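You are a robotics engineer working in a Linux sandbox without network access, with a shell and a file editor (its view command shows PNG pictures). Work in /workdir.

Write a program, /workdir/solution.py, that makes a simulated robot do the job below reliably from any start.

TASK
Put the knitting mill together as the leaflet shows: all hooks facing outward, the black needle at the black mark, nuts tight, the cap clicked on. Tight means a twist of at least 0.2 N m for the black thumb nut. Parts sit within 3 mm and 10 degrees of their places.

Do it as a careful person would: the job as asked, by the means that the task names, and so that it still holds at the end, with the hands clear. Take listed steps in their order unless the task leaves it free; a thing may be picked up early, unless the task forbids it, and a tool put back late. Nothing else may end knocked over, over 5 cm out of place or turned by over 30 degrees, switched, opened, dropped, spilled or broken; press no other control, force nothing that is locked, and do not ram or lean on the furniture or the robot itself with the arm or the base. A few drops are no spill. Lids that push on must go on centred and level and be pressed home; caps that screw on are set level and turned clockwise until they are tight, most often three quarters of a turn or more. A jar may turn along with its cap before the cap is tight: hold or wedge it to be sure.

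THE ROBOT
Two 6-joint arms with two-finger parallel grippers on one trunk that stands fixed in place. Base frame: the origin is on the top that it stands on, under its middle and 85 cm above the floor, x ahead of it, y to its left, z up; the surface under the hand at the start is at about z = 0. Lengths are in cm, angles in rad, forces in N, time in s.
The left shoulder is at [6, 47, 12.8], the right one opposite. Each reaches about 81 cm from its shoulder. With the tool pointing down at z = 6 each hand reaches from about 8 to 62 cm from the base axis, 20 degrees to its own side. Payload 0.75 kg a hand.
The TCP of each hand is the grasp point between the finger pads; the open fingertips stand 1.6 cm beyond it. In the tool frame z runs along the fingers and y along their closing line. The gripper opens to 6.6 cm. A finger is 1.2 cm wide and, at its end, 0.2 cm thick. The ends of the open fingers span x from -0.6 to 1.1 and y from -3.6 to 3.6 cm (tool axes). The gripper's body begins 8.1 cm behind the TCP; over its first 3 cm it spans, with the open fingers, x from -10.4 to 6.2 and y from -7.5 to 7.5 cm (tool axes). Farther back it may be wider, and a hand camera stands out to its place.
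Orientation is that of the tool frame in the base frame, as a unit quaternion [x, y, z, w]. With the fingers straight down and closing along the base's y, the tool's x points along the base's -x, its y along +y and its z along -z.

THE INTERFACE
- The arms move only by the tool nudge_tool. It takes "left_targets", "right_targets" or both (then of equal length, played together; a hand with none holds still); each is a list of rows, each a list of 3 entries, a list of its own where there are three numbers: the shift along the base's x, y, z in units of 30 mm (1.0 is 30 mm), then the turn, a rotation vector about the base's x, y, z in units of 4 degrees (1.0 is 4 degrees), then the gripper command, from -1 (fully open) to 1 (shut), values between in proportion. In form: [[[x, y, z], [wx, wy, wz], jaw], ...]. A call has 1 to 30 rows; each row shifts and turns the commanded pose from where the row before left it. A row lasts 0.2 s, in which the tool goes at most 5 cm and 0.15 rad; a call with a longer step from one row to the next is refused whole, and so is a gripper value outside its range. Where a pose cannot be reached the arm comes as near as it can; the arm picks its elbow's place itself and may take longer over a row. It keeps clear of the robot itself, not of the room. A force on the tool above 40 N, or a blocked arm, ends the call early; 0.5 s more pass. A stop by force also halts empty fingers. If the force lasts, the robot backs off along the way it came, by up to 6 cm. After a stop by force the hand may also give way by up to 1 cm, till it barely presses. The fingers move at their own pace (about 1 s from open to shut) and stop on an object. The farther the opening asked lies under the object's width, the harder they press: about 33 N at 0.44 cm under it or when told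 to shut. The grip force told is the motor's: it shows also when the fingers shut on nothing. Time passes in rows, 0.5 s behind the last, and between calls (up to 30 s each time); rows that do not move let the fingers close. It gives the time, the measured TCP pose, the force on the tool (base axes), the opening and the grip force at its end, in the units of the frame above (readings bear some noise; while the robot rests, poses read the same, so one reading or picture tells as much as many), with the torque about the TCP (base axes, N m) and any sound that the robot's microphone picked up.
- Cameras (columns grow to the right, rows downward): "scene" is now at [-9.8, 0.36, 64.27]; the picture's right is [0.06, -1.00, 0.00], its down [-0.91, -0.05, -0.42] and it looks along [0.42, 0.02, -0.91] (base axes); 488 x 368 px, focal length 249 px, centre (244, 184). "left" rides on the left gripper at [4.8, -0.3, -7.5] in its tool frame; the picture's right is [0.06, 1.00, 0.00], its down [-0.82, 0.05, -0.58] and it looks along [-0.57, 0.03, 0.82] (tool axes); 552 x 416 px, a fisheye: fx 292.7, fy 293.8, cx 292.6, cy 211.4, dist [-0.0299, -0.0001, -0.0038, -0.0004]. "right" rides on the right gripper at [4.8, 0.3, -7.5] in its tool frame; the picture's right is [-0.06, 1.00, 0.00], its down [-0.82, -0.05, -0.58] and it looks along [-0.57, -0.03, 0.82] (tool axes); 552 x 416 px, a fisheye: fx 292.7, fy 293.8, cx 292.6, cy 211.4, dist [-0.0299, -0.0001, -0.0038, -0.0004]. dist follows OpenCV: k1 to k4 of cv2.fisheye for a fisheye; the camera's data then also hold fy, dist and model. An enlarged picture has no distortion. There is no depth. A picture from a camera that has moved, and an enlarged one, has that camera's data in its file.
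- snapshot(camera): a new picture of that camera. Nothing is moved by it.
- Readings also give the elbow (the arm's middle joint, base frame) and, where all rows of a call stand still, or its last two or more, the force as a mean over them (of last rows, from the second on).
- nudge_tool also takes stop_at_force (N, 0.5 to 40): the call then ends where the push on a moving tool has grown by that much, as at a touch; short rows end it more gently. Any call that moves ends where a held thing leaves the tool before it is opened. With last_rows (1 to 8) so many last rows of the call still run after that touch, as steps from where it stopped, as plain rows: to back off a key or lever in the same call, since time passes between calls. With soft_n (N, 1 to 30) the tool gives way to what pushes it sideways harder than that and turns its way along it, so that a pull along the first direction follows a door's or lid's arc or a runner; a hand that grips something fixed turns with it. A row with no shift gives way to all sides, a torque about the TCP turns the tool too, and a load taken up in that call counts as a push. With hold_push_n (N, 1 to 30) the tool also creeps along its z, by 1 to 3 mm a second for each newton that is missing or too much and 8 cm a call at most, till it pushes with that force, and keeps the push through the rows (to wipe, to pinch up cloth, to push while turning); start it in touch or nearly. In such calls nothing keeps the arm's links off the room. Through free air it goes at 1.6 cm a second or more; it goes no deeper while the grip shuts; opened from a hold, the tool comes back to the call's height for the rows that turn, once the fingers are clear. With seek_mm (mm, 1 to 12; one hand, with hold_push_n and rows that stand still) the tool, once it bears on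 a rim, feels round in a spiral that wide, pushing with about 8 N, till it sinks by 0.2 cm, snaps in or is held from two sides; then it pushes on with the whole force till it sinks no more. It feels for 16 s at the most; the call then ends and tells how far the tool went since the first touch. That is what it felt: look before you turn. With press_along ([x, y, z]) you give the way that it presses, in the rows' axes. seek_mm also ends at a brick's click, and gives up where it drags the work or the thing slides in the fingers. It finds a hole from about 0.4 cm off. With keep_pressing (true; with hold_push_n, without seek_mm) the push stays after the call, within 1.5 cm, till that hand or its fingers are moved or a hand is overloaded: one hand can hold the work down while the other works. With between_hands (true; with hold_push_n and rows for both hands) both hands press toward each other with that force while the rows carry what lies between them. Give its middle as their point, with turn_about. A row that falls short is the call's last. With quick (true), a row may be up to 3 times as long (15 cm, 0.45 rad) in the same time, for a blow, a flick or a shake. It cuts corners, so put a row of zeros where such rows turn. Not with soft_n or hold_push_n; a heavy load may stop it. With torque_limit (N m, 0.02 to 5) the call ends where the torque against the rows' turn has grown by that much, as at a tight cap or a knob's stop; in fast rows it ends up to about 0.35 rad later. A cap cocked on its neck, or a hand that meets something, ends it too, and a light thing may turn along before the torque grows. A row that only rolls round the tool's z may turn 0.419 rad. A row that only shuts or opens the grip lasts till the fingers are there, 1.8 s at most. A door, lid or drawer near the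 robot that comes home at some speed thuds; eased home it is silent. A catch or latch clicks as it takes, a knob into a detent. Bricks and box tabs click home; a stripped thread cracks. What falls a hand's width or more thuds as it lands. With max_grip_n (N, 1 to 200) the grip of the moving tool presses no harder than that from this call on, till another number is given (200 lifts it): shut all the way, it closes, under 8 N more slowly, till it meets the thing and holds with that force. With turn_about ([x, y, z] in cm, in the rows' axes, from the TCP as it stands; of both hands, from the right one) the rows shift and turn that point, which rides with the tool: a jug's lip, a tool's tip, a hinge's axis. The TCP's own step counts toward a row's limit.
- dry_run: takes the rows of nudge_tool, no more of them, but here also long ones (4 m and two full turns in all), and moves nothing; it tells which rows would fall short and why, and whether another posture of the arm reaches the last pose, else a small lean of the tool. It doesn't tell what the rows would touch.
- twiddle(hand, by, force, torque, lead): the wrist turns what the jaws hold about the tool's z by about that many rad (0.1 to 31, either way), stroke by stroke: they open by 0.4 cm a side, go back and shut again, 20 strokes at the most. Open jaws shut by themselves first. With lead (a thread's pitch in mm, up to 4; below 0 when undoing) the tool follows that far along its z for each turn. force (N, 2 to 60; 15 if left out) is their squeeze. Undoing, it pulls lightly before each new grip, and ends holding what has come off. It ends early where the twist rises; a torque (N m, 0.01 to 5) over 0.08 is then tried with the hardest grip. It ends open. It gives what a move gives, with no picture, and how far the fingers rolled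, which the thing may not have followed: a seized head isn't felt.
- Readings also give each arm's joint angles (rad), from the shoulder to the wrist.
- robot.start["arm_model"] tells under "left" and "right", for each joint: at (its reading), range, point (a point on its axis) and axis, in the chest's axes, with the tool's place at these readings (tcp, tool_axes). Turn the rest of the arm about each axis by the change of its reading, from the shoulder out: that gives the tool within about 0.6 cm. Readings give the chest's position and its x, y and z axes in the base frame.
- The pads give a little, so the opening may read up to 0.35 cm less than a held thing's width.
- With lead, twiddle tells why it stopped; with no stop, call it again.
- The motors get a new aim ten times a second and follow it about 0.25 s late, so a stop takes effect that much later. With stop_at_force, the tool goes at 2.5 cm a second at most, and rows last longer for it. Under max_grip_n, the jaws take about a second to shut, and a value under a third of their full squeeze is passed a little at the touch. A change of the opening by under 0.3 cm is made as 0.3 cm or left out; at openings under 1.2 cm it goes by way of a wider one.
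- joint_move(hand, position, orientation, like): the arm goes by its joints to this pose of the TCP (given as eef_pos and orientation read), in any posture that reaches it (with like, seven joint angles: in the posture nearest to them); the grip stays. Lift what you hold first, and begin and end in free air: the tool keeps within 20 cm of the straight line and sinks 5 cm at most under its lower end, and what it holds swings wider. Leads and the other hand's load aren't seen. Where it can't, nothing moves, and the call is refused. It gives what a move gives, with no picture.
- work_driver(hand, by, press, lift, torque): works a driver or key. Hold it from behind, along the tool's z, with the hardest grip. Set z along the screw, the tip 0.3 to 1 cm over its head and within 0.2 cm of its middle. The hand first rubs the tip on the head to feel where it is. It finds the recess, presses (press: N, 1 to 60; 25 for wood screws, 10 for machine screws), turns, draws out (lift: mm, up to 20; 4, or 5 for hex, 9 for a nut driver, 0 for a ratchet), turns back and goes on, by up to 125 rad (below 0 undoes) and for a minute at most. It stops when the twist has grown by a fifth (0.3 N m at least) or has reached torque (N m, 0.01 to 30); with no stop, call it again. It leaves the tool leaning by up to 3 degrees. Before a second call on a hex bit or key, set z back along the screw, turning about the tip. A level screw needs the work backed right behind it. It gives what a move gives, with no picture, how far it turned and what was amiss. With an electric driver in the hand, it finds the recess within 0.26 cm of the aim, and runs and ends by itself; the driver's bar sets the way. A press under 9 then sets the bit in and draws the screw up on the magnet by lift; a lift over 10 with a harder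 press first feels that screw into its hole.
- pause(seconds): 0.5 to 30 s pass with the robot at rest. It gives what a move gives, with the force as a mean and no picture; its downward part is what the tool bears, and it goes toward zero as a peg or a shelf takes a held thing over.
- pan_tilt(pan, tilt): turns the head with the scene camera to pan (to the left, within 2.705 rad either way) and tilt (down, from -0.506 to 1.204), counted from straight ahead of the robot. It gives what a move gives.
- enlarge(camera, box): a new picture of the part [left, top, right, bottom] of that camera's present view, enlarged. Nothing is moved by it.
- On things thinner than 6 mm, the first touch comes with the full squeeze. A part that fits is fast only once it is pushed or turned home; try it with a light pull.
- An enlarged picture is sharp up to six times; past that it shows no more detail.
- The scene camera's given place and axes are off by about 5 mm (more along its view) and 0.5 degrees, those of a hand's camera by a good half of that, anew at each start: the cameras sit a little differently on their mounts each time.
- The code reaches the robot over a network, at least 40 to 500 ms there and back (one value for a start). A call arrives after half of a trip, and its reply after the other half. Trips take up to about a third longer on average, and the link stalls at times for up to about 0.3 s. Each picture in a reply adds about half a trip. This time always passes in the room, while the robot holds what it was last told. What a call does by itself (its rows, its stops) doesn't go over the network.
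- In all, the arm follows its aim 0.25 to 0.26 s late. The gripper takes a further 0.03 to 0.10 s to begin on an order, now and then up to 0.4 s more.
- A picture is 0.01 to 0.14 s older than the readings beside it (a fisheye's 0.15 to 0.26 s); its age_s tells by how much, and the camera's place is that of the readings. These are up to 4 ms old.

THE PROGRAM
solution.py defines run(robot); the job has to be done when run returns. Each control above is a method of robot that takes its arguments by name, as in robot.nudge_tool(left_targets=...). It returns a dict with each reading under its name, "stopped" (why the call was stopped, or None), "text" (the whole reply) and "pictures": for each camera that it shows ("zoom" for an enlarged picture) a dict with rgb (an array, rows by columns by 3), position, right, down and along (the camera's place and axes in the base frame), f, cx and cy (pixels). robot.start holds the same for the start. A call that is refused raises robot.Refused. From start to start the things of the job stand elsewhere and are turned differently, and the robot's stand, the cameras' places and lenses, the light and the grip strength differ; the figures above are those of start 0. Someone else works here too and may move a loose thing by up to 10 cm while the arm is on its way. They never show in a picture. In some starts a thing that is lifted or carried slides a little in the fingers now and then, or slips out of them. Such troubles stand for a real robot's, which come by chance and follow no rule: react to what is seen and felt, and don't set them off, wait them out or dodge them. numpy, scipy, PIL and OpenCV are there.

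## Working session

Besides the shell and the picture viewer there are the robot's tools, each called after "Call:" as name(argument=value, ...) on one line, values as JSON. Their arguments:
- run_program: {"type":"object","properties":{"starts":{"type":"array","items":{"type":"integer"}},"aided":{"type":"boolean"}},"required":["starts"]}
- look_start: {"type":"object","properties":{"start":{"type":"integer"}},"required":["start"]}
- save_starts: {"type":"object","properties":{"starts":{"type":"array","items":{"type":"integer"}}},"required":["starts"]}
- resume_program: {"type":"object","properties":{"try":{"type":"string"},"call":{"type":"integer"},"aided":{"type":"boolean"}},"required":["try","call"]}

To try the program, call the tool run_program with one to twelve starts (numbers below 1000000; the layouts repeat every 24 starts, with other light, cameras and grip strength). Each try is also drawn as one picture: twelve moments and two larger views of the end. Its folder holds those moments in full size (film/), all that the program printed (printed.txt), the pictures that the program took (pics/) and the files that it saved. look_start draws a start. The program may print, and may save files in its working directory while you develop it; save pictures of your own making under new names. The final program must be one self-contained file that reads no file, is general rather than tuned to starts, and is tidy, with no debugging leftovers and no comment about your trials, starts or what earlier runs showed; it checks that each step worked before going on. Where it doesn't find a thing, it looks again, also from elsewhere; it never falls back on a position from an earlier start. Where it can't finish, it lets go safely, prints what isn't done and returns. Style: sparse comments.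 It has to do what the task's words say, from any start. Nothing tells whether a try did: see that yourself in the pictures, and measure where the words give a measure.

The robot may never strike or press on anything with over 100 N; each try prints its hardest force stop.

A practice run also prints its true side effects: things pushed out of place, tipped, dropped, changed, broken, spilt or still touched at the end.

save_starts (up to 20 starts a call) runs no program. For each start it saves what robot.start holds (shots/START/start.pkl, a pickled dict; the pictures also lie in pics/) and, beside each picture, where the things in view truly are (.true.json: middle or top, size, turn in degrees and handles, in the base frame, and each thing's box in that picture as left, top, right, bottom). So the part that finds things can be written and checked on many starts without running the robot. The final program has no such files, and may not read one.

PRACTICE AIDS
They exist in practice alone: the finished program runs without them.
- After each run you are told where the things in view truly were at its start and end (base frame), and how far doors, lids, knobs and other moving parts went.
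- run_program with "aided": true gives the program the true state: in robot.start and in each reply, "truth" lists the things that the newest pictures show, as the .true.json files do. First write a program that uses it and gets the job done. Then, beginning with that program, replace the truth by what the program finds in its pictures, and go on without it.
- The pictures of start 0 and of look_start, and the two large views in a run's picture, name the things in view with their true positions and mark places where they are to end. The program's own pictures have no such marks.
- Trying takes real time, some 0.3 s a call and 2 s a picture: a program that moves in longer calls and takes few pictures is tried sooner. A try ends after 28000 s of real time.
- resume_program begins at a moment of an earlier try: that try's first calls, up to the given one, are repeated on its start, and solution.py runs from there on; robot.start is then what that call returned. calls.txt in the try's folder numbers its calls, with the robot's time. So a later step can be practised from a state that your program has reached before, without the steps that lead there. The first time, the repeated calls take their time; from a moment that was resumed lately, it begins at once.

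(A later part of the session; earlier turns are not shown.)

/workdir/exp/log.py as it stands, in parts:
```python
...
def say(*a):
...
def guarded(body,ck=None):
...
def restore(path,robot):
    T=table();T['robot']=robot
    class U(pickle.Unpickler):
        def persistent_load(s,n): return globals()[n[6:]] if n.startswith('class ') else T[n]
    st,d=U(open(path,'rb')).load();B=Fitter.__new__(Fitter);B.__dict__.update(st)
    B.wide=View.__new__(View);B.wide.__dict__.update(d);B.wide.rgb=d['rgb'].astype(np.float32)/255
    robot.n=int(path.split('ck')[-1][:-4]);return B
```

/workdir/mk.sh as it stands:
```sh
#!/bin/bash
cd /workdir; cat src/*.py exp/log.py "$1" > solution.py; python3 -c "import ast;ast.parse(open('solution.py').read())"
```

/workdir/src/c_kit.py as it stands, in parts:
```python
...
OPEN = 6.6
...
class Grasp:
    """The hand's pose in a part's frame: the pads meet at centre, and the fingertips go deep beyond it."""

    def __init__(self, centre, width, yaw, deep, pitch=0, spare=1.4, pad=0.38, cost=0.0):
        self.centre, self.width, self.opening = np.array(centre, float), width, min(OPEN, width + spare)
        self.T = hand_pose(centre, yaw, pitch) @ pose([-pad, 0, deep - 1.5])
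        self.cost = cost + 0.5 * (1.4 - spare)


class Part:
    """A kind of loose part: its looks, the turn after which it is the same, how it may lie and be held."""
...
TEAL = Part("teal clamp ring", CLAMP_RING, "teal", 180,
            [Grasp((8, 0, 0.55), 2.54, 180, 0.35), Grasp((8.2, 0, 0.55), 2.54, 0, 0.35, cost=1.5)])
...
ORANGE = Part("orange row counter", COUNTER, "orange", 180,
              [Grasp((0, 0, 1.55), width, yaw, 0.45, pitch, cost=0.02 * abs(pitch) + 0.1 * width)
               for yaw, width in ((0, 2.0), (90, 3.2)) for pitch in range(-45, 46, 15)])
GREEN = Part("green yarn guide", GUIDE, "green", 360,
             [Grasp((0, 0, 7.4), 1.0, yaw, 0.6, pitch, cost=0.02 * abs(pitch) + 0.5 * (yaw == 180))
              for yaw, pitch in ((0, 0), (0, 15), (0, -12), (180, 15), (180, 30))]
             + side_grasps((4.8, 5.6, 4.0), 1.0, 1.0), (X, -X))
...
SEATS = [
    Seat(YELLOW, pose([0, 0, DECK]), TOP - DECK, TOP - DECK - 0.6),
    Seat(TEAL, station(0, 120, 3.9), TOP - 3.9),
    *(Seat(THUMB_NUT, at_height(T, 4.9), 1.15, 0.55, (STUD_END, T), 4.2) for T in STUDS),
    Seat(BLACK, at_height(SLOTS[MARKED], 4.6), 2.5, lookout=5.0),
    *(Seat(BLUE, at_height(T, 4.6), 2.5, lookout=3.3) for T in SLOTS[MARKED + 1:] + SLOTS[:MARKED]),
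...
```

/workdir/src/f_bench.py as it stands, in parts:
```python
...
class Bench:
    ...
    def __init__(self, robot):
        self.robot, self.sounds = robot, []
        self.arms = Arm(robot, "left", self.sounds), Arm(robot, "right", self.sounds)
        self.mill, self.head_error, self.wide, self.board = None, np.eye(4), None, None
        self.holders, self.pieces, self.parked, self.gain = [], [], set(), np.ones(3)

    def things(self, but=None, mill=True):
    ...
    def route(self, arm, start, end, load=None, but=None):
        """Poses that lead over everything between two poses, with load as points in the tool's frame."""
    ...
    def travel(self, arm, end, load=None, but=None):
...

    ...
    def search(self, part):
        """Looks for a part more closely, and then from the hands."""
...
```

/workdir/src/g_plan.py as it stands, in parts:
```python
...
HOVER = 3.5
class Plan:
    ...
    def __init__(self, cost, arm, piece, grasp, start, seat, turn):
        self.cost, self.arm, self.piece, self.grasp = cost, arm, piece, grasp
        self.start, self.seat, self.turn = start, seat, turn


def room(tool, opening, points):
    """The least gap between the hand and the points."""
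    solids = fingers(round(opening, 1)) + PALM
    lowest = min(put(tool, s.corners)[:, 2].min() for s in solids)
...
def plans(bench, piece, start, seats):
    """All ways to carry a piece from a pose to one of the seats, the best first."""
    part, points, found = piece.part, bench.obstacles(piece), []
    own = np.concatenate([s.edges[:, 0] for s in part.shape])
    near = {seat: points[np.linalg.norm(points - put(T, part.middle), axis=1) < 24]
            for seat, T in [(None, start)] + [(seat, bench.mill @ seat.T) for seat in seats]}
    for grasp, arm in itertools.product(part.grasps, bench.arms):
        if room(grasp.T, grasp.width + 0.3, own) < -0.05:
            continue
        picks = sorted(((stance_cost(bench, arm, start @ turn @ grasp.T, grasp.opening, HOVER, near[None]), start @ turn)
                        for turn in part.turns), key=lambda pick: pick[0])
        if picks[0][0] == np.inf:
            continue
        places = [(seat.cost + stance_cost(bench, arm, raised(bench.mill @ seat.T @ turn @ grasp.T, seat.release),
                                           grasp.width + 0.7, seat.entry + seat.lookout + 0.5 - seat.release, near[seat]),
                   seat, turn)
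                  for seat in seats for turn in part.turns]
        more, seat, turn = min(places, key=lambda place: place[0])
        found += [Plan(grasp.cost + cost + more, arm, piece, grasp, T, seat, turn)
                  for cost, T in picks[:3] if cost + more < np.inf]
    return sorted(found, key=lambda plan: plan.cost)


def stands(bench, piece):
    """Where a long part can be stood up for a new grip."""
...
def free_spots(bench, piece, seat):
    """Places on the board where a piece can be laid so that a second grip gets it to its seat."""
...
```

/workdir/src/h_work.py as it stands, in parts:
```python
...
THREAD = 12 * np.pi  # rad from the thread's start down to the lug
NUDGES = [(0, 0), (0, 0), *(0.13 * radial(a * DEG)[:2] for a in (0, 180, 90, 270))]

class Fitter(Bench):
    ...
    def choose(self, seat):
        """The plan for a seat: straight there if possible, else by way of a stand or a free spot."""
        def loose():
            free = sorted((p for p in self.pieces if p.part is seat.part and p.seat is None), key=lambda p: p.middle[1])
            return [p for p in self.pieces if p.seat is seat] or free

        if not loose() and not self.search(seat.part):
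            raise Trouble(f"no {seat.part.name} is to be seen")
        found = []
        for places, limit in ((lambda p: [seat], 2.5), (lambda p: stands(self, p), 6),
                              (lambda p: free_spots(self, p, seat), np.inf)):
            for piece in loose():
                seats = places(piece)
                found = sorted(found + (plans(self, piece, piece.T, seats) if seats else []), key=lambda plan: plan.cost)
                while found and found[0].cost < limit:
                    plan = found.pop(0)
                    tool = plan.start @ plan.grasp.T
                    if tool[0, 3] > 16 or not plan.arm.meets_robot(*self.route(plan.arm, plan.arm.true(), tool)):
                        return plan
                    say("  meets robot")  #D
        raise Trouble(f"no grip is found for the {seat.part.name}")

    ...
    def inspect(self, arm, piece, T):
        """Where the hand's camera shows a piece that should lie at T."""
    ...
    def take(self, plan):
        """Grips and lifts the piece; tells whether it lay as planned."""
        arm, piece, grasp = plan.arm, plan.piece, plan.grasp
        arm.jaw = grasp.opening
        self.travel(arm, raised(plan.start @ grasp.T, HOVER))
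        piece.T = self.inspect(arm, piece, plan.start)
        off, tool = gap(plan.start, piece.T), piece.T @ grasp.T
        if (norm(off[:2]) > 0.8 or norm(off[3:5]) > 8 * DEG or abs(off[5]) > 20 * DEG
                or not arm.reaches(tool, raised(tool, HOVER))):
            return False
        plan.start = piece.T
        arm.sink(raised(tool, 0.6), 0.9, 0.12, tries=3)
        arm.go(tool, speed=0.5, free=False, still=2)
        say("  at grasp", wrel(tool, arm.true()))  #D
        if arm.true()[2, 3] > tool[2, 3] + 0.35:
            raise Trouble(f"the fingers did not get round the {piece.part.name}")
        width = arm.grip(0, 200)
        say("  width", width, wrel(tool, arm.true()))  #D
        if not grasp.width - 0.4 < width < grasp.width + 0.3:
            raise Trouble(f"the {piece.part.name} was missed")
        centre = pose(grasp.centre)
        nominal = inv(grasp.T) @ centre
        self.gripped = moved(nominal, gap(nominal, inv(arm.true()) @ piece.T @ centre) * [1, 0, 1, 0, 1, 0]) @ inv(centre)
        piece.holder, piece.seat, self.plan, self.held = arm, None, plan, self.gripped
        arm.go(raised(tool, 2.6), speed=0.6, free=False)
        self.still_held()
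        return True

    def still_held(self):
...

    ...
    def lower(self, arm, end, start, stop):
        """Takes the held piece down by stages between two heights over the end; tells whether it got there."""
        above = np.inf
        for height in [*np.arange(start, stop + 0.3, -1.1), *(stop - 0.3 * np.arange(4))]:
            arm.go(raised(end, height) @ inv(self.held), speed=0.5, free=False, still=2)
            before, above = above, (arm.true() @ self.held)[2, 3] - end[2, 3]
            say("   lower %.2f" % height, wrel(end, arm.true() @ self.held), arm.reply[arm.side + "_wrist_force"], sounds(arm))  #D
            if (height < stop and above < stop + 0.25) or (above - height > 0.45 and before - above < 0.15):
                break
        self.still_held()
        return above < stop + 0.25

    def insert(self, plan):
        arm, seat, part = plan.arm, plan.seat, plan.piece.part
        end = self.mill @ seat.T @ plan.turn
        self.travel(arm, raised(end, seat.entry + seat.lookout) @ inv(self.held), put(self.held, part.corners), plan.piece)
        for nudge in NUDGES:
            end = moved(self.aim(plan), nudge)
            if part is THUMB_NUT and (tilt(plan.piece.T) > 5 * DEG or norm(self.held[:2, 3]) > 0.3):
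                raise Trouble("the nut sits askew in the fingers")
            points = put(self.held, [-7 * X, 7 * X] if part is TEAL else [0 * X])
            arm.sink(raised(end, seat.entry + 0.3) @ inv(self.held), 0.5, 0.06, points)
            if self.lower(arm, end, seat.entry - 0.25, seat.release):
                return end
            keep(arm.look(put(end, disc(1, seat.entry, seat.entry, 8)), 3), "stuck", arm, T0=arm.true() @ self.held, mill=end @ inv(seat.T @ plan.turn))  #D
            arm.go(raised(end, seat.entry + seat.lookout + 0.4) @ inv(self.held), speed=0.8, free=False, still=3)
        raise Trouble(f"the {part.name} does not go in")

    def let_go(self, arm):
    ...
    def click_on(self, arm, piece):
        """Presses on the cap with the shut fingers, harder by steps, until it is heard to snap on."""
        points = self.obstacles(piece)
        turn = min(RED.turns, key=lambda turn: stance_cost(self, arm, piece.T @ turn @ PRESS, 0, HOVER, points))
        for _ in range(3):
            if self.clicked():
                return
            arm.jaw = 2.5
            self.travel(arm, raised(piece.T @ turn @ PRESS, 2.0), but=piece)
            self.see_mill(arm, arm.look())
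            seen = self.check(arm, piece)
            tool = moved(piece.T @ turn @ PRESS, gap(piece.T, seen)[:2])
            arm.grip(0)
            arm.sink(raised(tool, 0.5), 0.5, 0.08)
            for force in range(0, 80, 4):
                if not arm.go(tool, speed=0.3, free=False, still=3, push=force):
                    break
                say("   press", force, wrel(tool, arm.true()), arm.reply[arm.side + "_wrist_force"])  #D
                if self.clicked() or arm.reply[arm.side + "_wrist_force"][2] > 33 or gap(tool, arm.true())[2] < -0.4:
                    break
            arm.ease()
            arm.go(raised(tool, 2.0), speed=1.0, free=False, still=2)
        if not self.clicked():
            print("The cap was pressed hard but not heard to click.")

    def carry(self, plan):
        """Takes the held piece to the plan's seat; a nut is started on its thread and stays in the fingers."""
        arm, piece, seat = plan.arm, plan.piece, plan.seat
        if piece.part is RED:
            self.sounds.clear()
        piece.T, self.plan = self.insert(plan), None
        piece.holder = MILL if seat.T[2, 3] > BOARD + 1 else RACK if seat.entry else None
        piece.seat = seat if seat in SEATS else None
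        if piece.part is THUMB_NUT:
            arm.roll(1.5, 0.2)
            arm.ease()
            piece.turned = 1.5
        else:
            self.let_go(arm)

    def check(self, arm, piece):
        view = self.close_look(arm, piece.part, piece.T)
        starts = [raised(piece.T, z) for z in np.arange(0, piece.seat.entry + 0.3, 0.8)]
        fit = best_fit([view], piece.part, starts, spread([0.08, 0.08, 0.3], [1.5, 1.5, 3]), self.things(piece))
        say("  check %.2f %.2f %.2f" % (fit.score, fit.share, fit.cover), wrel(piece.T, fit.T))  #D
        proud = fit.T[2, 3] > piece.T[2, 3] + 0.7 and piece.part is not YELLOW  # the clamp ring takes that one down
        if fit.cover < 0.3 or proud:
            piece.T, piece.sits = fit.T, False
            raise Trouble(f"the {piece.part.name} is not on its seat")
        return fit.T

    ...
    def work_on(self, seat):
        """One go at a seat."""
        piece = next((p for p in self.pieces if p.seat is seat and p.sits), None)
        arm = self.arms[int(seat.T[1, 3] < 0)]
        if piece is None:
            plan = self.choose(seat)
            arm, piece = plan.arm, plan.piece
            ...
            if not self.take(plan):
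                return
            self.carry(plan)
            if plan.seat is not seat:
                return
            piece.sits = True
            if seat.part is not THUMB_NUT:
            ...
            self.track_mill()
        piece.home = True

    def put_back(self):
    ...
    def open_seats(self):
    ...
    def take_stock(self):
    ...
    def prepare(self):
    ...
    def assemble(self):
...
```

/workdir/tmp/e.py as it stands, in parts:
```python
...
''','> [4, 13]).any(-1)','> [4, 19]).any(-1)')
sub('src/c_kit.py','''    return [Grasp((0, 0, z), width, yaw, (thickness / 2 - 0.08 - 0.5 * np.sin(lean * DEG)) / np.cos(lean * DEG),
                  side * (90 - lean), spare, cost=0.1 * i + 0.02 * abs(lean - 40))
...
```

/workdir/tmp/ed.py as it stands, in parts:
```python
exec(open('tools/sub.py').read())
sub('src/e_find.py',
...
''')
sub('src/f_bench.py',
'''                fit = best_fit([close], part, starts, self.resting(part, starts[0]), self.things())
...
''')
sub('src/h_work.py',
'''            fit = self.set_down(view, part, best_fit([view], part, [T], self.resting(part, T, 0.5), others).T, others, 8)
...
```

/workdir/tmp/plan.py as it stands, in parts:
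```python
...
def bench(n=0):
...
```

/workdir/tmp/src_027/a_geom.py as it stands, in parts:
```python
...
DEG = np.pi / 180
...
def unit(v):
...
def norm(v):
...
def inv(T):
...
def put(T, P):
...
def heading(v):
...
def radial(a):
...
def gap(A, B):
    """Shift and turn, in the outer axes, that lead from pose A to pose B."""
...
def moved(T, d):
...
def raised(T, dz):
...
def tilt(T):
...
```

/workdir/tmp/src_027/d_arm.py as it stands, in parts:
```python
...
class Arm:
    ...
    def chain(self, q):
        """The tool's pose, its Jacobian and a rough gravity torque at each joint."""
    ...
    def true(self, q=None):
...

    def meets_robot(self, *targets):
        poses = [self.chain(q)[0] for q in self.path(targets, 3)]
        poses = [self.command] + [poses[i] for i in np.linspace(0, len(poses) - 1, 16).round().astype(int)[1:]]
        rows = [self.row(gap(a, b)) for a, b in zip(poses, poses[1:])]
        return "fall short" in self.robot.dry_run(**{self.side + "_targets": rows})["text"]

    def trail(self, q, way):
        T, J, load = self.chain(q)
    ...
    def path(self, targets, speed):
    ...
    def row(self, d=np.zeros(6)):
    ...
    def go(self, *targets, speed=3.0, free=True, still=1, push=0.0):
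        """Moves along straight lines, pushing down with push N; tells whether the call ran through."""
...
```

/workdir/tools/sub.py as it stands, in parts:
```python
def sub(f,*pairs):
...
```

```bash
cd /workdir; cp -r src tmp/src_030; cat > tmp/p31.py <<'E'
exec(open('tools/sub.py').read())
sub('src/c_kit.py',
'''    """The hand's pose in a part's frame: the pads meet at centre, and the fingertips go deep beyond it."""

    def __init__(self, centre, width, yaw, deep, pitch=0, spare=1.4, pad=0.38, cost=0.0):
        self.centre, self.width, self.opening = np.array(centre, float), width, min(OPEN, width + spare)
''','''    """The hand's pose in a part's frame: the pads meet at centre, and the fingertips go deep beyond it.

    A grasp with play meets the faces askew, so that the part may stay that much wider in it.
    """

    def __init__(self, centre, width, yaw, deep, pitch=0, spare=1.4, pad=0.38, cost=0.0, play=0.0):
        self.centre, self.width, self.play = np.array(centre, float), width, play
        self.opening = min(OPEN, width + play + spare)
''',
'''               for yaw, width in ((0, 2.0), (90, 3.2)) for pitch in range(-45, 46, 15)])
''','''               for yaw, width in ((0, 2.0), (90, 3.2)) for pitch in range(-45, 46, 15)]
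              + [Grasp((0, 0, 1.55), width, yaw + side * skew, 0.45, -30, cost=2 + 0.05 * skew, play=0.03 * skew)
                 for yaw, width, skew in ((0, 2.0, 15), (0, 2.0, 30), (90, 3.2, 15)) for side in (1, -1)])
''')
sub('src/d_arm.py',
'''    def meets_robot(self, *targets):
        poses = [self.chain(q)[0] for q in self.path(targets, 3)]
        poses = [self.command] + [poses[i] for i in np.linspace(0, len(poses) - 1, 16).round().astype(int)[1:]]
        rows = [self.row(gap(a, b)) for a, b in zip(poses, poses[1:])]
''','''    def meets_robot(self, *targets):
        """Whether the robot itself is in the way to the last target, or within 1 cm of it."""
        qs, inward = self.path(targets, 3), unit((self.points[0] - targets[-1][:3, 3]) * [1, 1, 0])
        qs = [qs[i] for i in np.linspace(0, len(qs) - 1, 16).round().astype(int)[1:]]
        poses = [self.command] + [self.chain(q + self.trail(q, np.zeros(6)) @ self.lag)[0] for q in qs]
        rows = [self.row(gap(a, b)) for a, b in zip(poses, poses[1:])] + [self.row(np.r_[inward, 0, 0, 0])]
''')
sub('src/g_plan.py',
'''        self.start, self.seat, self.turn = start, seat, turn
''','''        self.start, self.seat, self.turn = start, seat, turn

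    def repeats(self, other):
        off = gap(self.start @ self.grasp.T, other.start @ other.grasp.T)
        return self.arm is other.arm and norm(off[:3]) < 1 and norm(off[3:]) < 10 * DEG
''',
'''        if room(grasp.T, grasp.width + 0.3, own) < -0.05:
            continue
''','''        if room(grasp.T, grasp.width + grasp.play + 0.3, own) < -0.05 or (grasp.play and seats[0].entry):
            continue
''',
'''    return sorted(found, key=lambda plan: plan.cost)


def stands''','''    for plan in found:
        plan.cost += 0.6 * sum(map(plan.repeats, bench.tried))
    return sorted(found, key=lambda plan: plan.cost)


def stands''')
sub('src/f_bench.py',
'''        self.holders, self.pieces, self.parked, self.gain = [], [], set(), np.ones(3)
''','''        self.holders, self.pieces, self.tried, self.parked, self.gain = [], [], [], set(), np.ones(3)
''')
sub('src/h_work.py',
'''                    if tool[0, 3] > 16 or not plan.arm.meets_robot(*self.route(plan.arm, plan.arm.true(), tool)):
                        return plan
''','''                    plan.arm.jaw = plan.grasp.opening
                    if tool[0, 3] > 16 or not plan.arm.meets_robot(*self.route(plan.arm, plan.arm.true(), tool)):
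                        self.tried.append(plan)
                        return plan
''',
'''        arm.jaw = grasp.opening
        self.travel(arm, raised(plan.start @ grasp.T, HOVER))
''','''        self.travel(arm, raised(plan.start @ grasp.T, HOVER))
''',
"grasp.width + 0.3:","grasp.width + grasp.play + 0.3:",
'''        """Takes the held piece down by stages between two heights over the end; tells whether it got there."""
        above = np.inf
        for height in [*np.arange(start, stop + 0.3, -1.1), *(stop - 0.3 * np.arange(4))]:
            arm.go(raised(end, height) @ inv(self.held), speed=0.5, free=False, still=2)
''','''        """Takes the held piece down by stages between two heights over the end; gives the height that it got to."""
        above = np.inf
        for height in [*np.arange(start, stop + 0.3, -1.1), *(stop - 0.3 * np.arange(4))]:
            ran = arm.go(raised(end, height) @ inv(self.held), speed=0.5, free=False, still=2)
''',
'''            if (height < stop and above < stop + 0.25) or (above - height > 0.45 and before - above < 0.15):
                break
        self.still_held()
        return above < stop + 0.25

    def insert(self, plan):
''','''            stuck = not ran or (above - height > 0.45 and before - above < 0.15)
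            if stuck or (height < stop and above < stop + SLACK):
                break
        self.still_held()
        return above

    def wiggle(self, arm, end, above, stop):
        """Works a piece on that has caught part way; drawn up, it would jam and lift the mill."""
        back = heading(gap(arm.true() @ self.held, end))
        for turn, way in itertools.product((0, 0.6, -0.6), (0, 90, -90, 180)):
            aside = moved(end, np.r_[0.1 * radial(back + way * DEG), 0, 0, turn * DEG])
            say("  wiggle", turn, way)  #D
            arm.go(raised(aside, above + 0.15) @ inv(self.held), speed=0.5, free=False, still=2)
            above = self.lower(arm, aside, above - 0.35, stop)
            if above < stop + SLACK:
                return True
        return False

    def insert(self, plan):
        """Brings the held piece into its seat; gives its pose there and whether it was felt to get down."""
''',
'''            if self.lower(arm, end, seat.entry - 0.25, seat.release):
                return end
''','''            above = self.lower(arm, end, seat.entry - 0.25, seat.release)
            if above < seat.release + SLACK:
                return end, True
            if above < seat.entry - 0.4:
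                return end, self.wiggle(arm, end, above, seat.release)
''',
'''        piece.T, self.plan = self.insert(plan), None
        piece.holder''','''        piece.T, down = self.insert(plan)
        self.plan = None
        piece.holder''',
'''        else:
            self.let_go(arm)

    def check(self, arm, piece):
''','''        else:
            self.let_go(arm)
        return down

    def check(self, arm, piece, slack=0.7):
''',
"piece.T[2, 3] + 0.7 and","piece.T[2, 3] + slack and",
'''        arm = self.arms[int(seat.T[1, 3] < 0)]
''','''        arm = min(self.arms, key=lambda arm: norm(put(self.mill, seat.T[:3, 3]) - arm.points[0]))
''',
'''            self.carry(plan)
            if plan.seat''','''            down = self.carry(plan)
            if plan.seat''',
'''                self.check(arm, piece)
        if seat''','''                self.check(arm, piece, 0.7 if down else SLACK)
        if seat''',
'''        piece.home = True
''','''        piece.home, self.tried = True, []
''',
'''NUDGES = ''','''SLACK = 0.25  # cm by which a part may read short of its seat
NUDGES = ''')
E
python3 tmp/p31.py
python3 - <<'E'
import re
s=open('/workdir/exp/log.py').read()
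s=s.replace("B.__dict__.update(st)\n","B.__dict__.update({'tried':[],**st})\n")
open('/workdir/exp/log.py','w').write(s)
E
cat > exp/e31.py <<'E'
def body(B,robot):
    B.work_on(SEATS[1])
    B.take_stock()
run=guarded(body,'/workdir/runs/030_start11/ck72.pkl')
E
./mk.sh exp/e31.py; python3 tmp/plan2.py 030_start28 030_start11
```

```text
030_start28 0l:0.3 1r:0.5 2r:0.5 3l:0.0 4l:0.7 5r:0.6 6r:0.5 7r:0.5 8r:0.6 9r:0.8 10r:1.0 11l:0.8 12l:0.7 13l:0.5 14l:0.5 15l:0.6 16r:0.4 17r:0.3 18l:0.5[(-25, 1), (-90, 0)] 19l:3.3[(93, 39), (35, 50)]* 19l:1.7[(-55, 15), (35, 15)] 14s
030_start11 0l:0.3 1r:0.6 2r:0.6 3l:0.1 4l:0.7 5r:0.7 6r:0.6 7r:0.6 8r:0.7 9r:0.9 10r:1.1 11l:0.9 12l:0.7 13l:0.6 14l:0.5 15l:0.6 16r:0.4 17r:0.1 18l:0.3[(-102, 1), (-91, 0)] 19l:3.4[(-124, 39), (34, 50)]* 19l:1.8[(-56, 15), (34, 15)] 15s
```

Call:
resume_program(try="030_start11", call=72)

```text
start 11: the program ran to its end; ended at 209 s after 37 calls; force stops 0; side effects: none; picture: runs/034_start11/film.png
truly, at the start (base frame, cm): yellow gear ring middle [27.4, 31.6, 1.6], turned -136.0 degrees; teal clamp ring middle [24.8, -24.0, 1.4], turned -50.0 degrees; black hook needle middle [11.0, 21.4, 4.5], turned 180.0 degrees; blue hook needle middle [11.0, 17.8, 4.5], turned 180.0 degrees; blue hook needle middle [11.0, 14.2, 4.5], turned 180.0 degrees; blue hook needle middle [11.0, -14.2, 4.5], turned 180.0 degrees; blue hook needle middle [11.0, -17.8, 4.5], turned 180.0 degrees; blue hook needle middle [11.0, -21.4, 4.5], turned 180.0 degrees; blue hook needle middle [11.0, -25.0, 4.5], turned 180.0 degrees; blue hook needle middle [11.0, -28.6, 4.5], turned 180.0 degrees; blue hook needle middle [11.0, -32.2, 4.5], turned 180.0 degrees; blue hook needle middle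 [11.0, 32.2, 4.5], turned 180.0 degrees; blue hook needle middle [11.0, 28.6, 4.5], turned 180.0 degrees; blue hook needle middle [11.0, 25.0, 4.5], turned 180.0 degrees; white crank wheel middle [10.9, -2.8, 4.2], turned -90.0 degrees; green yarn guide middle [39.1, 19.5, 0.6], turned 148.0 degrees
truly, at the end (base frame, cm): yellow gear ring middle [23.9, 0.0, 3.0], turned 144.0 degrees; teal clamp ring middle [24.1, 0.0, 4.4], turned -60.0 degrees; black hook needle middle [11.1, 21.4, 4.5], turned 180.0 degrees; blue hook needle middle [11.1, 17.8, 4.5], turned 180.0 degrees; blue hook needle middle [11.1, 14.2, 4.5], turned 180.0 degrees; blue hook needle middle [11.1, -14.2, 4.5], turned 180.0 degrees; blue hook needle middle [11.1, -17.8, 4.5], turned 180.0 degrees; blue hook needle middle [11.1, -21.4, 4.5], turned 180.0 degrees; blue hook needle middle [11.1, -25.0, 4.5], turned 180.0 degrees; blue hook needle middle [11.1, -28.6, 4.5], turned 180.0 degrees; blue hook needle middle [11.1, -32.2, 4.5], turned 180.0 degrees; blue hook needle middle [11.1, 32.2, 4.5], turned 180.0 degrees; blue hook needle middle [11.1, 28.6, 4.5], turned 180.0 degrees; blue hook needle middle [11.1, 25.0, 4.5], turned 180.0 degrees; white crank wheel middle [10.9, -2.8, 4.2], turned -90.0 degrees; green yarn guide middle [39.1, 19.5, 0.6], turned 148.0 degrees
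```

```bash
cd /workdir; head -50 runs/034_start11/log.txt | cut -c1-150
```

```text
== 1 teal clamp ring right cost 0.61 t 0 call 72  yaw/lean [(129, 0), (119, 0)]
   [0 teal clamp ring]
  inspect 0.90 0.64 0.97 [ 0.4  0.2  0.2 -0.1 -0.1  0.1]
    sink 0.9 [[-0.4, 0.4, 9.9]] [ 0.2 -0.2 -0.5]
    sink 0.0 [[0.0, -0.3, 0.1]] [-0.2  0.   0.3]
  at grasp [-0.5  0.7  0.7  0.1  0.3  0.4]
  width 2.63 [-0.2  0.  -0.1  0.1  0.1 -0.2]
   [1 wide]
   mill 0.71 n 251 [ 0.3 -0.8  0.9  0.2 -0.   0. ]
  in hand 0.77 0.55 [ 0.2  0.1 -0.8  0.1  0.2  0.1] slid 0.78 [ 0.2  0.2 -0.9  0.1  0.3  0. ] width 2.63
    sink 0.5 [[0.7, 1.7, 4.1], [1.1, 1.9, 3.9]] [ 0.3 -0.1 -0.2]
    sink 0.0 [[0.4, 1.4, 1.2], [0.3, 1.4, 0.9]] [ 0.3 -0.1  0. ]
    sink 0.0 [[-0.3, 0.2, 0.9], [-0.5, 0.0, 0.9]] [-0.   0.   0.1]
   lower 2.95 [-0.2  0.8 31.5  0.5 -0.1  0. ] [0.4, 2.2, 3.7] []
   lower 1.85 [ 0.2 -0.  18.6  0.4 -0.2  0.1] [0.8, 0.0, 3.6] []
   lower 0.75 [ 0.4  0.5  8.9  0.5 -0.3  0. ] [1.4, 0.4, 3.3] []
   lower 0.00 [ 0.1  0.2  0.8  0.5 -0.3  0.1] [-0.1, -0.8, 3.3] []
   lower -0.30 [-0.1  0.  -0.4  0.4 -0.2  0.1] [-1.0, -5.1, 2.6] []
   [2 teal clamp ring]
  check 0.74 0.34 0.93 [-0.1  0.5 -0.6 -0.4  0.3  0.1]
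   [3 scene]
   [4 scene]
  track 0.64 [ 0.1 -0.1  0.  -0.  -0.   0. ]
   [5 scene]
  review yellow gear ring 0.70 0.47 [ 0.6 -0.   0.3 -0.   0.3 -0.1]
  review teal clamp ring 0.59 0.62 [ 0.7  0.3 -0.7 -0.2 -0.   0.2]
   [6 scene]
  rack 0.53 [11.85 23.19] uuauuu
   [7 scene]
  rack 0.54 [ 11.33 -23.19] uuuuuu
   [8 scene]
  rack 0.03 [31.72 17.25] uuu
   [9 scene]
  spot white crank wheel 0.83 [11.17 -2.8   4.1 ]
   [10 scene]
  spot red cap 0.94 [ 9.47 -9.82  1.38]
   [11 scene]
  spot orange row counter 0.32 [20.34 -3.79  3.35]
   [12 scene]
  spot orange row counter 0.90 [ 1.29 19.38  1.32]
   [13 scene]
  spot green yarn guide 0.95 [39.42 19.13  1.11]
   [14 scene]
  spot black thumb nut 0.77 [11.34  3.98  1.9 ]
  spot black thumb nut 0.77 [12.34 10.45  1.79]
white crank wheel [109.2 -27.7   8.9   0.9  -0.6 -88.9]
red cap [ 92.  -97.9   8.9  -0.2  -0.4   0.6]
orange row counter [  8.4 193.6  -0.2   0.   -1.6  78.7]
green yarn guide [360.7 165.8   5.4 -86.9  24.  -26.4]
black thumb nut [110.8  40.1   9.1   0.1   0.1   1. ]
```

```bash
cd /workdir; cat > exp/e32.py <<'E'
LOWER=Fitter.lower;STATE={'n':0}
def biased(self,arm,end,start,stop):
    if self.plan.piece.part is TEAL and start>2.5:
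        a=int(abs(self.robot.start['left_eef_pos'][0])*100)%4
        say('  bias',a);end=moved(end,0.16*radial((90,90,270,45)[a]*DEG))
    return LOWER(self,arm,end,start,stop)
Fitter.lower=biased
Fitter.open_seats=lambda self:[s for s in WANT if s not in [p.seat for p in self.pieces if p.home]]
WANT=SEATS[:2]
def body(B,robot):
    B.prepare()
    B.assemble()
    seat=SEATS[18]
    for width,play in ((2.0,0.9),(3.2,0.45),(2.0,0.45)):
        if not [p for p in B.pieces if p.part is ORANGE]: B.search(ORANGE)
        piece=[p for p in B.pieces if p.part is ORANGE][0]
        for n in range(3):
            P=[p for p in plans(B,piece,piece.T,free_spots(B,piece,seat)) if p.grasp.width==width and abs(p.grasp.play-play)<.01]
            plan=None
            for p in P[:12]:
                p.arm.jaw=p.grasp.opening
                if not p.arm.meets_robot(*B.route(p.arm,p.arm.true(),p.start@p.grasp.T)): plan=p;break
            say('== skew',width,play,len(P),plan and (plan.arm.side,plan.cost,[(round(heading(-T[:3,0])/DEG),round(180-tilt(T)/DEG)) for T in (plan.start@plan.grasp.T,B.mill@plan.seat.T@plan.turn@plan.grasp.T)]))
            if plan is None: break
            try:
                if B.take(plan):
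                    B.carry(plan);B.inspect(plan.arm,piece,piece.T);break
            except Trouble as t:
                say('!!',t);B.take_stock();break
    WANT.append(seat)
    B.assemble()
    say('DONE',len(B.open_seats()),'t',robot.t,'calls',robot.n)
run=guarded(body)
E
./mk.sh exp/e32.py
```

```text
(no output)
```

Call:
run_program(starts=[28,9,11,19])

```text
start 28: the program ran to its end; ended at 317 s after 191 calls; force stops 0; side effects: none; picture: runs/035_start28/film.png
truly, at the start (base frame, cm): yellow gear ring middle [31.6, 26.0, 1.6], turned 78.0 degrees; teal clamp ring middle [24.8, -24.0, 1.4], turned -50.0 degrees; black hook needle middle [11.0, 21.4, 4.5], turned 180.0 degrees; blue hook needle middle [11.0, 17.8, 4.5], turned 180.0 degrees; blue hook needle middle [11.0, 14.2, 4.5], turned 180.0 degrees; blue hook needle middle [11.0, -21.4, 4.5], turned 180.0 degrees; blue hook needle middle [11.0, -25.0, 4.5], turned 180.0 degrees; blue hook needle middle [11.0, -28.6, 4.5], turned 180.0 degrees; blue hook needle middle [11.0, -32.2, 4.5], turned 180.0 degrees; blue hook needle middle [11.0, 32.2, 4.5], turned 180.0 degrees; blue hook needle middle [11.0, 28.6, 4.5], turned 180.0 degrees; blue hook needle middle [11.0, 25.0, 4.5], turned 180.0 degrees; white crank wheel middle [10.9, -2.8, 4.2], turned -90.0 degrees; green yarn guide middle [21.2, 24.6, 1.5], turned 4.0 degrees; orange row counter middle [1.6, 34.6, 1.1], turned 154.0 degrees; black thumb nut middle [11.1, 9.2, 1.7], turned -90.0 degrees
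truly, at the end (base frame, cm): yellow gear ring middle [24.0, 0.0, 3.0], turned 97.0 degrees; teal clamp ring middle [24.0, 0.0, 4.4], turned -60.0 degrees; black hook needle middle [11.1, 21.4, 4.5], turned 180.0 degrees; blue hook needle middle [11.1, 17.8, 4.5], turned 180.0 degrees; blue hook needle middle [11.1, 14.2, 4.5], turned 180.0 degrees; blue hook needle middle [11.1, -14.2, 4.5], turned 180.0 degrees; blue hook needle middle [11.1, -17.8, 4.5], turned 180.0 degrees; blue hook needle middle [11.1, -21.4, 4.5], turned 180.0 degrees; blue hook needle middle [11.1, -25.0, 4.5], turned 180.0 degrees; blue hook needle middle [11.1, -28.6, 4.5], turned 180.0 degrees; blue hook needle middle [11.1, -32.2, 4.5], turned 180.0 degrees; blue hook needle middle [11.1, 32.2, 4.5], turned 180.0 degrees; blue hook needle middle [11.1, 28.6, 4.5], turned 180.0 degrees; blue hook needle middle [11.1, 25.0, 4.5], turned 180.0 degrees; white crank wheel middle [10.9, -2.8, 4.2], turned -90.0 degrees; green yarn guide middle [21.2, 24.6, 1.5], turned 4.0 degrees

start 9: the program ran to its end; ended at 376 s after 207 calls; force stops 0; side effects: none; picture: runs/035_start9/film.png
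truly, at the start (base frame, cm): yellow gear ring middle [24.7, 36.7, 1.3], turned 17.0 degrees; teal clamp ring middle [24.8, -24.0, 1.4], turned -50.0 degrees; black hook needle middle [11.0, 21.4, 4.5], turned 180.0 degrees; blue hook needle middle [11.0, -17.8, 4.5], turned 180.0 degrees; blue hook needle middle [11.0, -21.4, 4.5], turned 180.0 degrees; blue hook needle middle [11.0, -25.0, 4.5], turned 180.0 degrees; blue hook needle middle [11.0, -28.6, 4.5], turned 180.0 degrees; blue hook needle middle [11.0, -32.2, 4.5], turned 180.0 degrees; blue hook needle middle [11.0, 32.2, 4.5], turned 180.0 degrees; blue hook needle middle [11.0, 28.6, 4.5], turned 180.0 degrees; blue hook needle middle [11.0, 25.0, 4.5], turned 180.0 degrees; white crank wheel middle [10.9, -2.8, 4.2], turned -90.0 degrees; green yarn guide middle [27.0, 20.9, 1.5], turned -62.0 degrees; orange row counter middle [1.1, 33.2, 1.1], turned 61.0 degrees; black thumb nut middle [11.1, 9.2, 1.7], turned -90.0 degrees; black thumb nut middle [11.1, 4.0, 1.7], turned -90.0 degrees
truly, at the end (base frame, cm): yellow gear ring middle [24.1, 0.1, 3.0], turned -63.0 degrees; teal clamp ring middle [24.0, -0.1, 4.4], turned -60.0 degrees; black hook needle middle [11.1, 21.4, 4.5], turned -180.0 degrees; blue hook needle middle [11.1, 17.8, 4.5], turned -180.0 degrees; blue hook needle middle [11.1, 14.2, 4.5], turned -180.0 degrees; blue hook needle middle [11.1, -14.2, 4.5], turned -180.0 degrees; blue hook needle middle [11.1, -17.8, 4.5], turned -180.0 degrees; blue hook needle middle [11.1, -21.4, 4.5], turned -180.0 degrees; blue hook needle middle [11.1, -25.0, 4.5], turned -180.0 degrees; blue hook needle middle [11.1, -28.6, 4.5], turned -180.0 degrees; blue hook needle middle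 [11.1, -32.2, 4.5], turned -180.0 degrees; blue hook needle middle [11.1, 32.2, 4.5], turned -180.0 degrees; blue hook needle middle [11.1, 28.6, 4.5], turned -180.0 degrees; blue hook needle middle [11.1, 25.0, 4.5], turned -180.0 degrees; white crank wheel middle [10.9, -2.8, 4.2], turned -90.0 degrees; green yarn guide middle [27.0, 20.9, 1.5], turned -62.0 degrees

start 11: the program ran to its end; ended at 374 s after 209 calls; force stops 0; side effects: none; picture: runs/035_start11/film.png
truly, at the start (base frame, cm): yellow gear ring middle [27.4, 31.6, 1.6], turned -136.0 degrees; teal clamp ring middle [24.8, -24.0, 1.4], turned -50.0 degrees; black hook needle middle [11.0, 21.4, 4.5], turned 180.0 degrees; blue hook needle middle [11.0, 17.8, 4.5], turned 180.0 degrees; blue hook needle middle [11.0, 14.2, 4.5], turned 180.0 degrees; blue hook needle middle [11.0, -14.2, 4.5], turned 180.0 degrees; blue hook needle middle [11.0, -17.8, 4.5], turned 180.0 degrees; blue hook needle middle [11.0, -21.4, 4.5], turned 180.0 degrees; blue hook needle middle [11.0, -25.0, 4.5], turned 180.0 degrees; blue hook needle middle [11.0, -28.6, 4.5], turned 180.0 degrees; blue hook needle middle [11.0, -32.2, 4.5], turned 180.0 degrees; blue hook needle middle [11.0, 32.2, 4.5], turned 180.0 degrees; blue hook needle middle [11.0, 28.6, 4.5], turned 180.0 degrees; blue hook needle middle [11.0, 25.0, 4.5], turned 180.0 degrees; white crank wheel middle [10.9, -2.8, 4.2], turned -90.0 degrees; green yarn guide middle [39.1, 19.5, 0.6], turned 148.0 degrees
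truly, at the end (base frame, cm): yellow gear ring middle [24.0, -0.1, 3.0], turned 144.0 degrees; teal clamp ring middle [24.0, 0.0, 4.4], turned -60.0 degrees; black hook needle middle [11.1, 21.4, 4.5], turned 180.0 degrees; blue hook needle middle [11.1, 17.8, 4.5], turned 180.0 degrees; blue hook needle middle [11.1, 14.2, 4.5], turned 180.0 degrees; blue hook needle middle [11.1, -14.2, 4.5], turned 180.0 degrees; blue hook needle middle [11.1, -17.8, 4.5], turned 180.0 degrees; blue hook needle middle [11.1, -21.4, 4.5], turned 180.0 degrees; blue hook needle middle [11.1, -25.0, 4.5], turned 180.0 degrees; blue hook needle middle [11.1, -28.6, 4.5], turned 180.0 degrees; blue hook needle middle [11.1, -32.2, 4.5], turned 180.0 degrees; blue hook needle middle [11.1, 32.2, 4.5], turned 180.0 degrees; blue hook needle middle [11.1, 28.6, 4.5], turned 180.0 degrees; blue hook needle middle [11.1, 25.0, 4.5], turned 180.0 degrees; white crank wheel middle [10.9, -2.8, 4.2], turned -90.0 degrees; green yarn guide middle [39.1, 19.5, 0.6], turned 148.0 degrees

start 19: the program ran to its end; ended at 344 s after 207 calls; force stops 0; side effects: none; picture: runs/035_start19/film.png
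truly, at the start (base frame, cm): yellow gear ring middle [31.4, 29.2, 1.5], turned 96.0 degrees; teal clamp ring middle [24.8, -24.0, 1.4], turned -50.0 degrees; black hook needle middle [11.0, 21.4, 4.5], turned -180.0 degrees; blue hook needle middle [11.0, 17.8, 4.5], turned -180.0 degrees; blue hook needle middle [11.0, 14.2, 4.5], turned -180.0 degrees; blue hook needle middle [11.0, -14.2, 4.5], turned -180.0 degrees; blue hook needle middle [11.0, -17.8, 4.5], turned -180.0 degrees; blue hook needle middle [11.0, -21.4, 4.5], turned -180.0 degrees; blue hook needle middle [11.0, -25.0, 4.5], turned -180.0 degrees; blue hook needle middle [11.0, -28.6, 4.5], turned -180.0 degrees; blue hook needle middle [11.0, -32.2, 4.5], turned -180.0 degrees; blue hook needle middle [11.0, 32.2, 4.5], turned -180.0 degrees; blue hook needle middle [11.0, 28.6, 4.5], turned -180.0 degrees; blue hook needle middle [11.0, 25.0, 4.5], turned -180.0 degrees; white crank wheel middle [10.9, -2.8, 4.2], turned -90.0 degrees; green yarn guide middle [21.9, 17.2, 1.5], turned 171.0 degrees
truly, at the end (base frame, cm): yellow gear ring middle [24.0, 0.0, 3.0], turned 95.0 degrees; teal clamp ring middle [24.0, 0.0, 4.4], turned -60.0 degrees; black hook needle middle [11.0, 21.4, 4.5], turned 180.0 degrees; blue hook needle middle [11.0, 17.8, 4.5], turned 180.0 degrees; blue hook needle middle [11.0, 14.2, 4.5], turned 180.0 degrees; blue hook needle middle [11.0, -14.2, 4.5], turned 180.0 degrees; blue hook needle middle [11.0, -17.8, 4.5], turned 180.0 degrees; blue hook needle middle [11.0, -21.4, 4.5], turned 180.0 degrees; blue hook needle middle [11.0, -25.0, 4.5], turned 180.0 degrees; blue hook needle middle [11.0, -28.6, 4.5], turned 180.0 degrees; blue hook needle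 middle [11.0, -32.2, 4.5], turned 180.0 degrees; blue hook needle middle [11.0, 32.2, 4.5], turned 180.0 degrees; blue hook needle middle [11.0, 28.6, 4.5], turned 180.0 degrees; blue hook needle middle [11.0, 25.0, 4.5], turned 180.0 degrees; white crank wheel middle [10.9, -2.8, 4.2], turned -90.0 degrees; green yarn guide middle [21.9, 17.2, 1.5], turned 171.0 degrees
```

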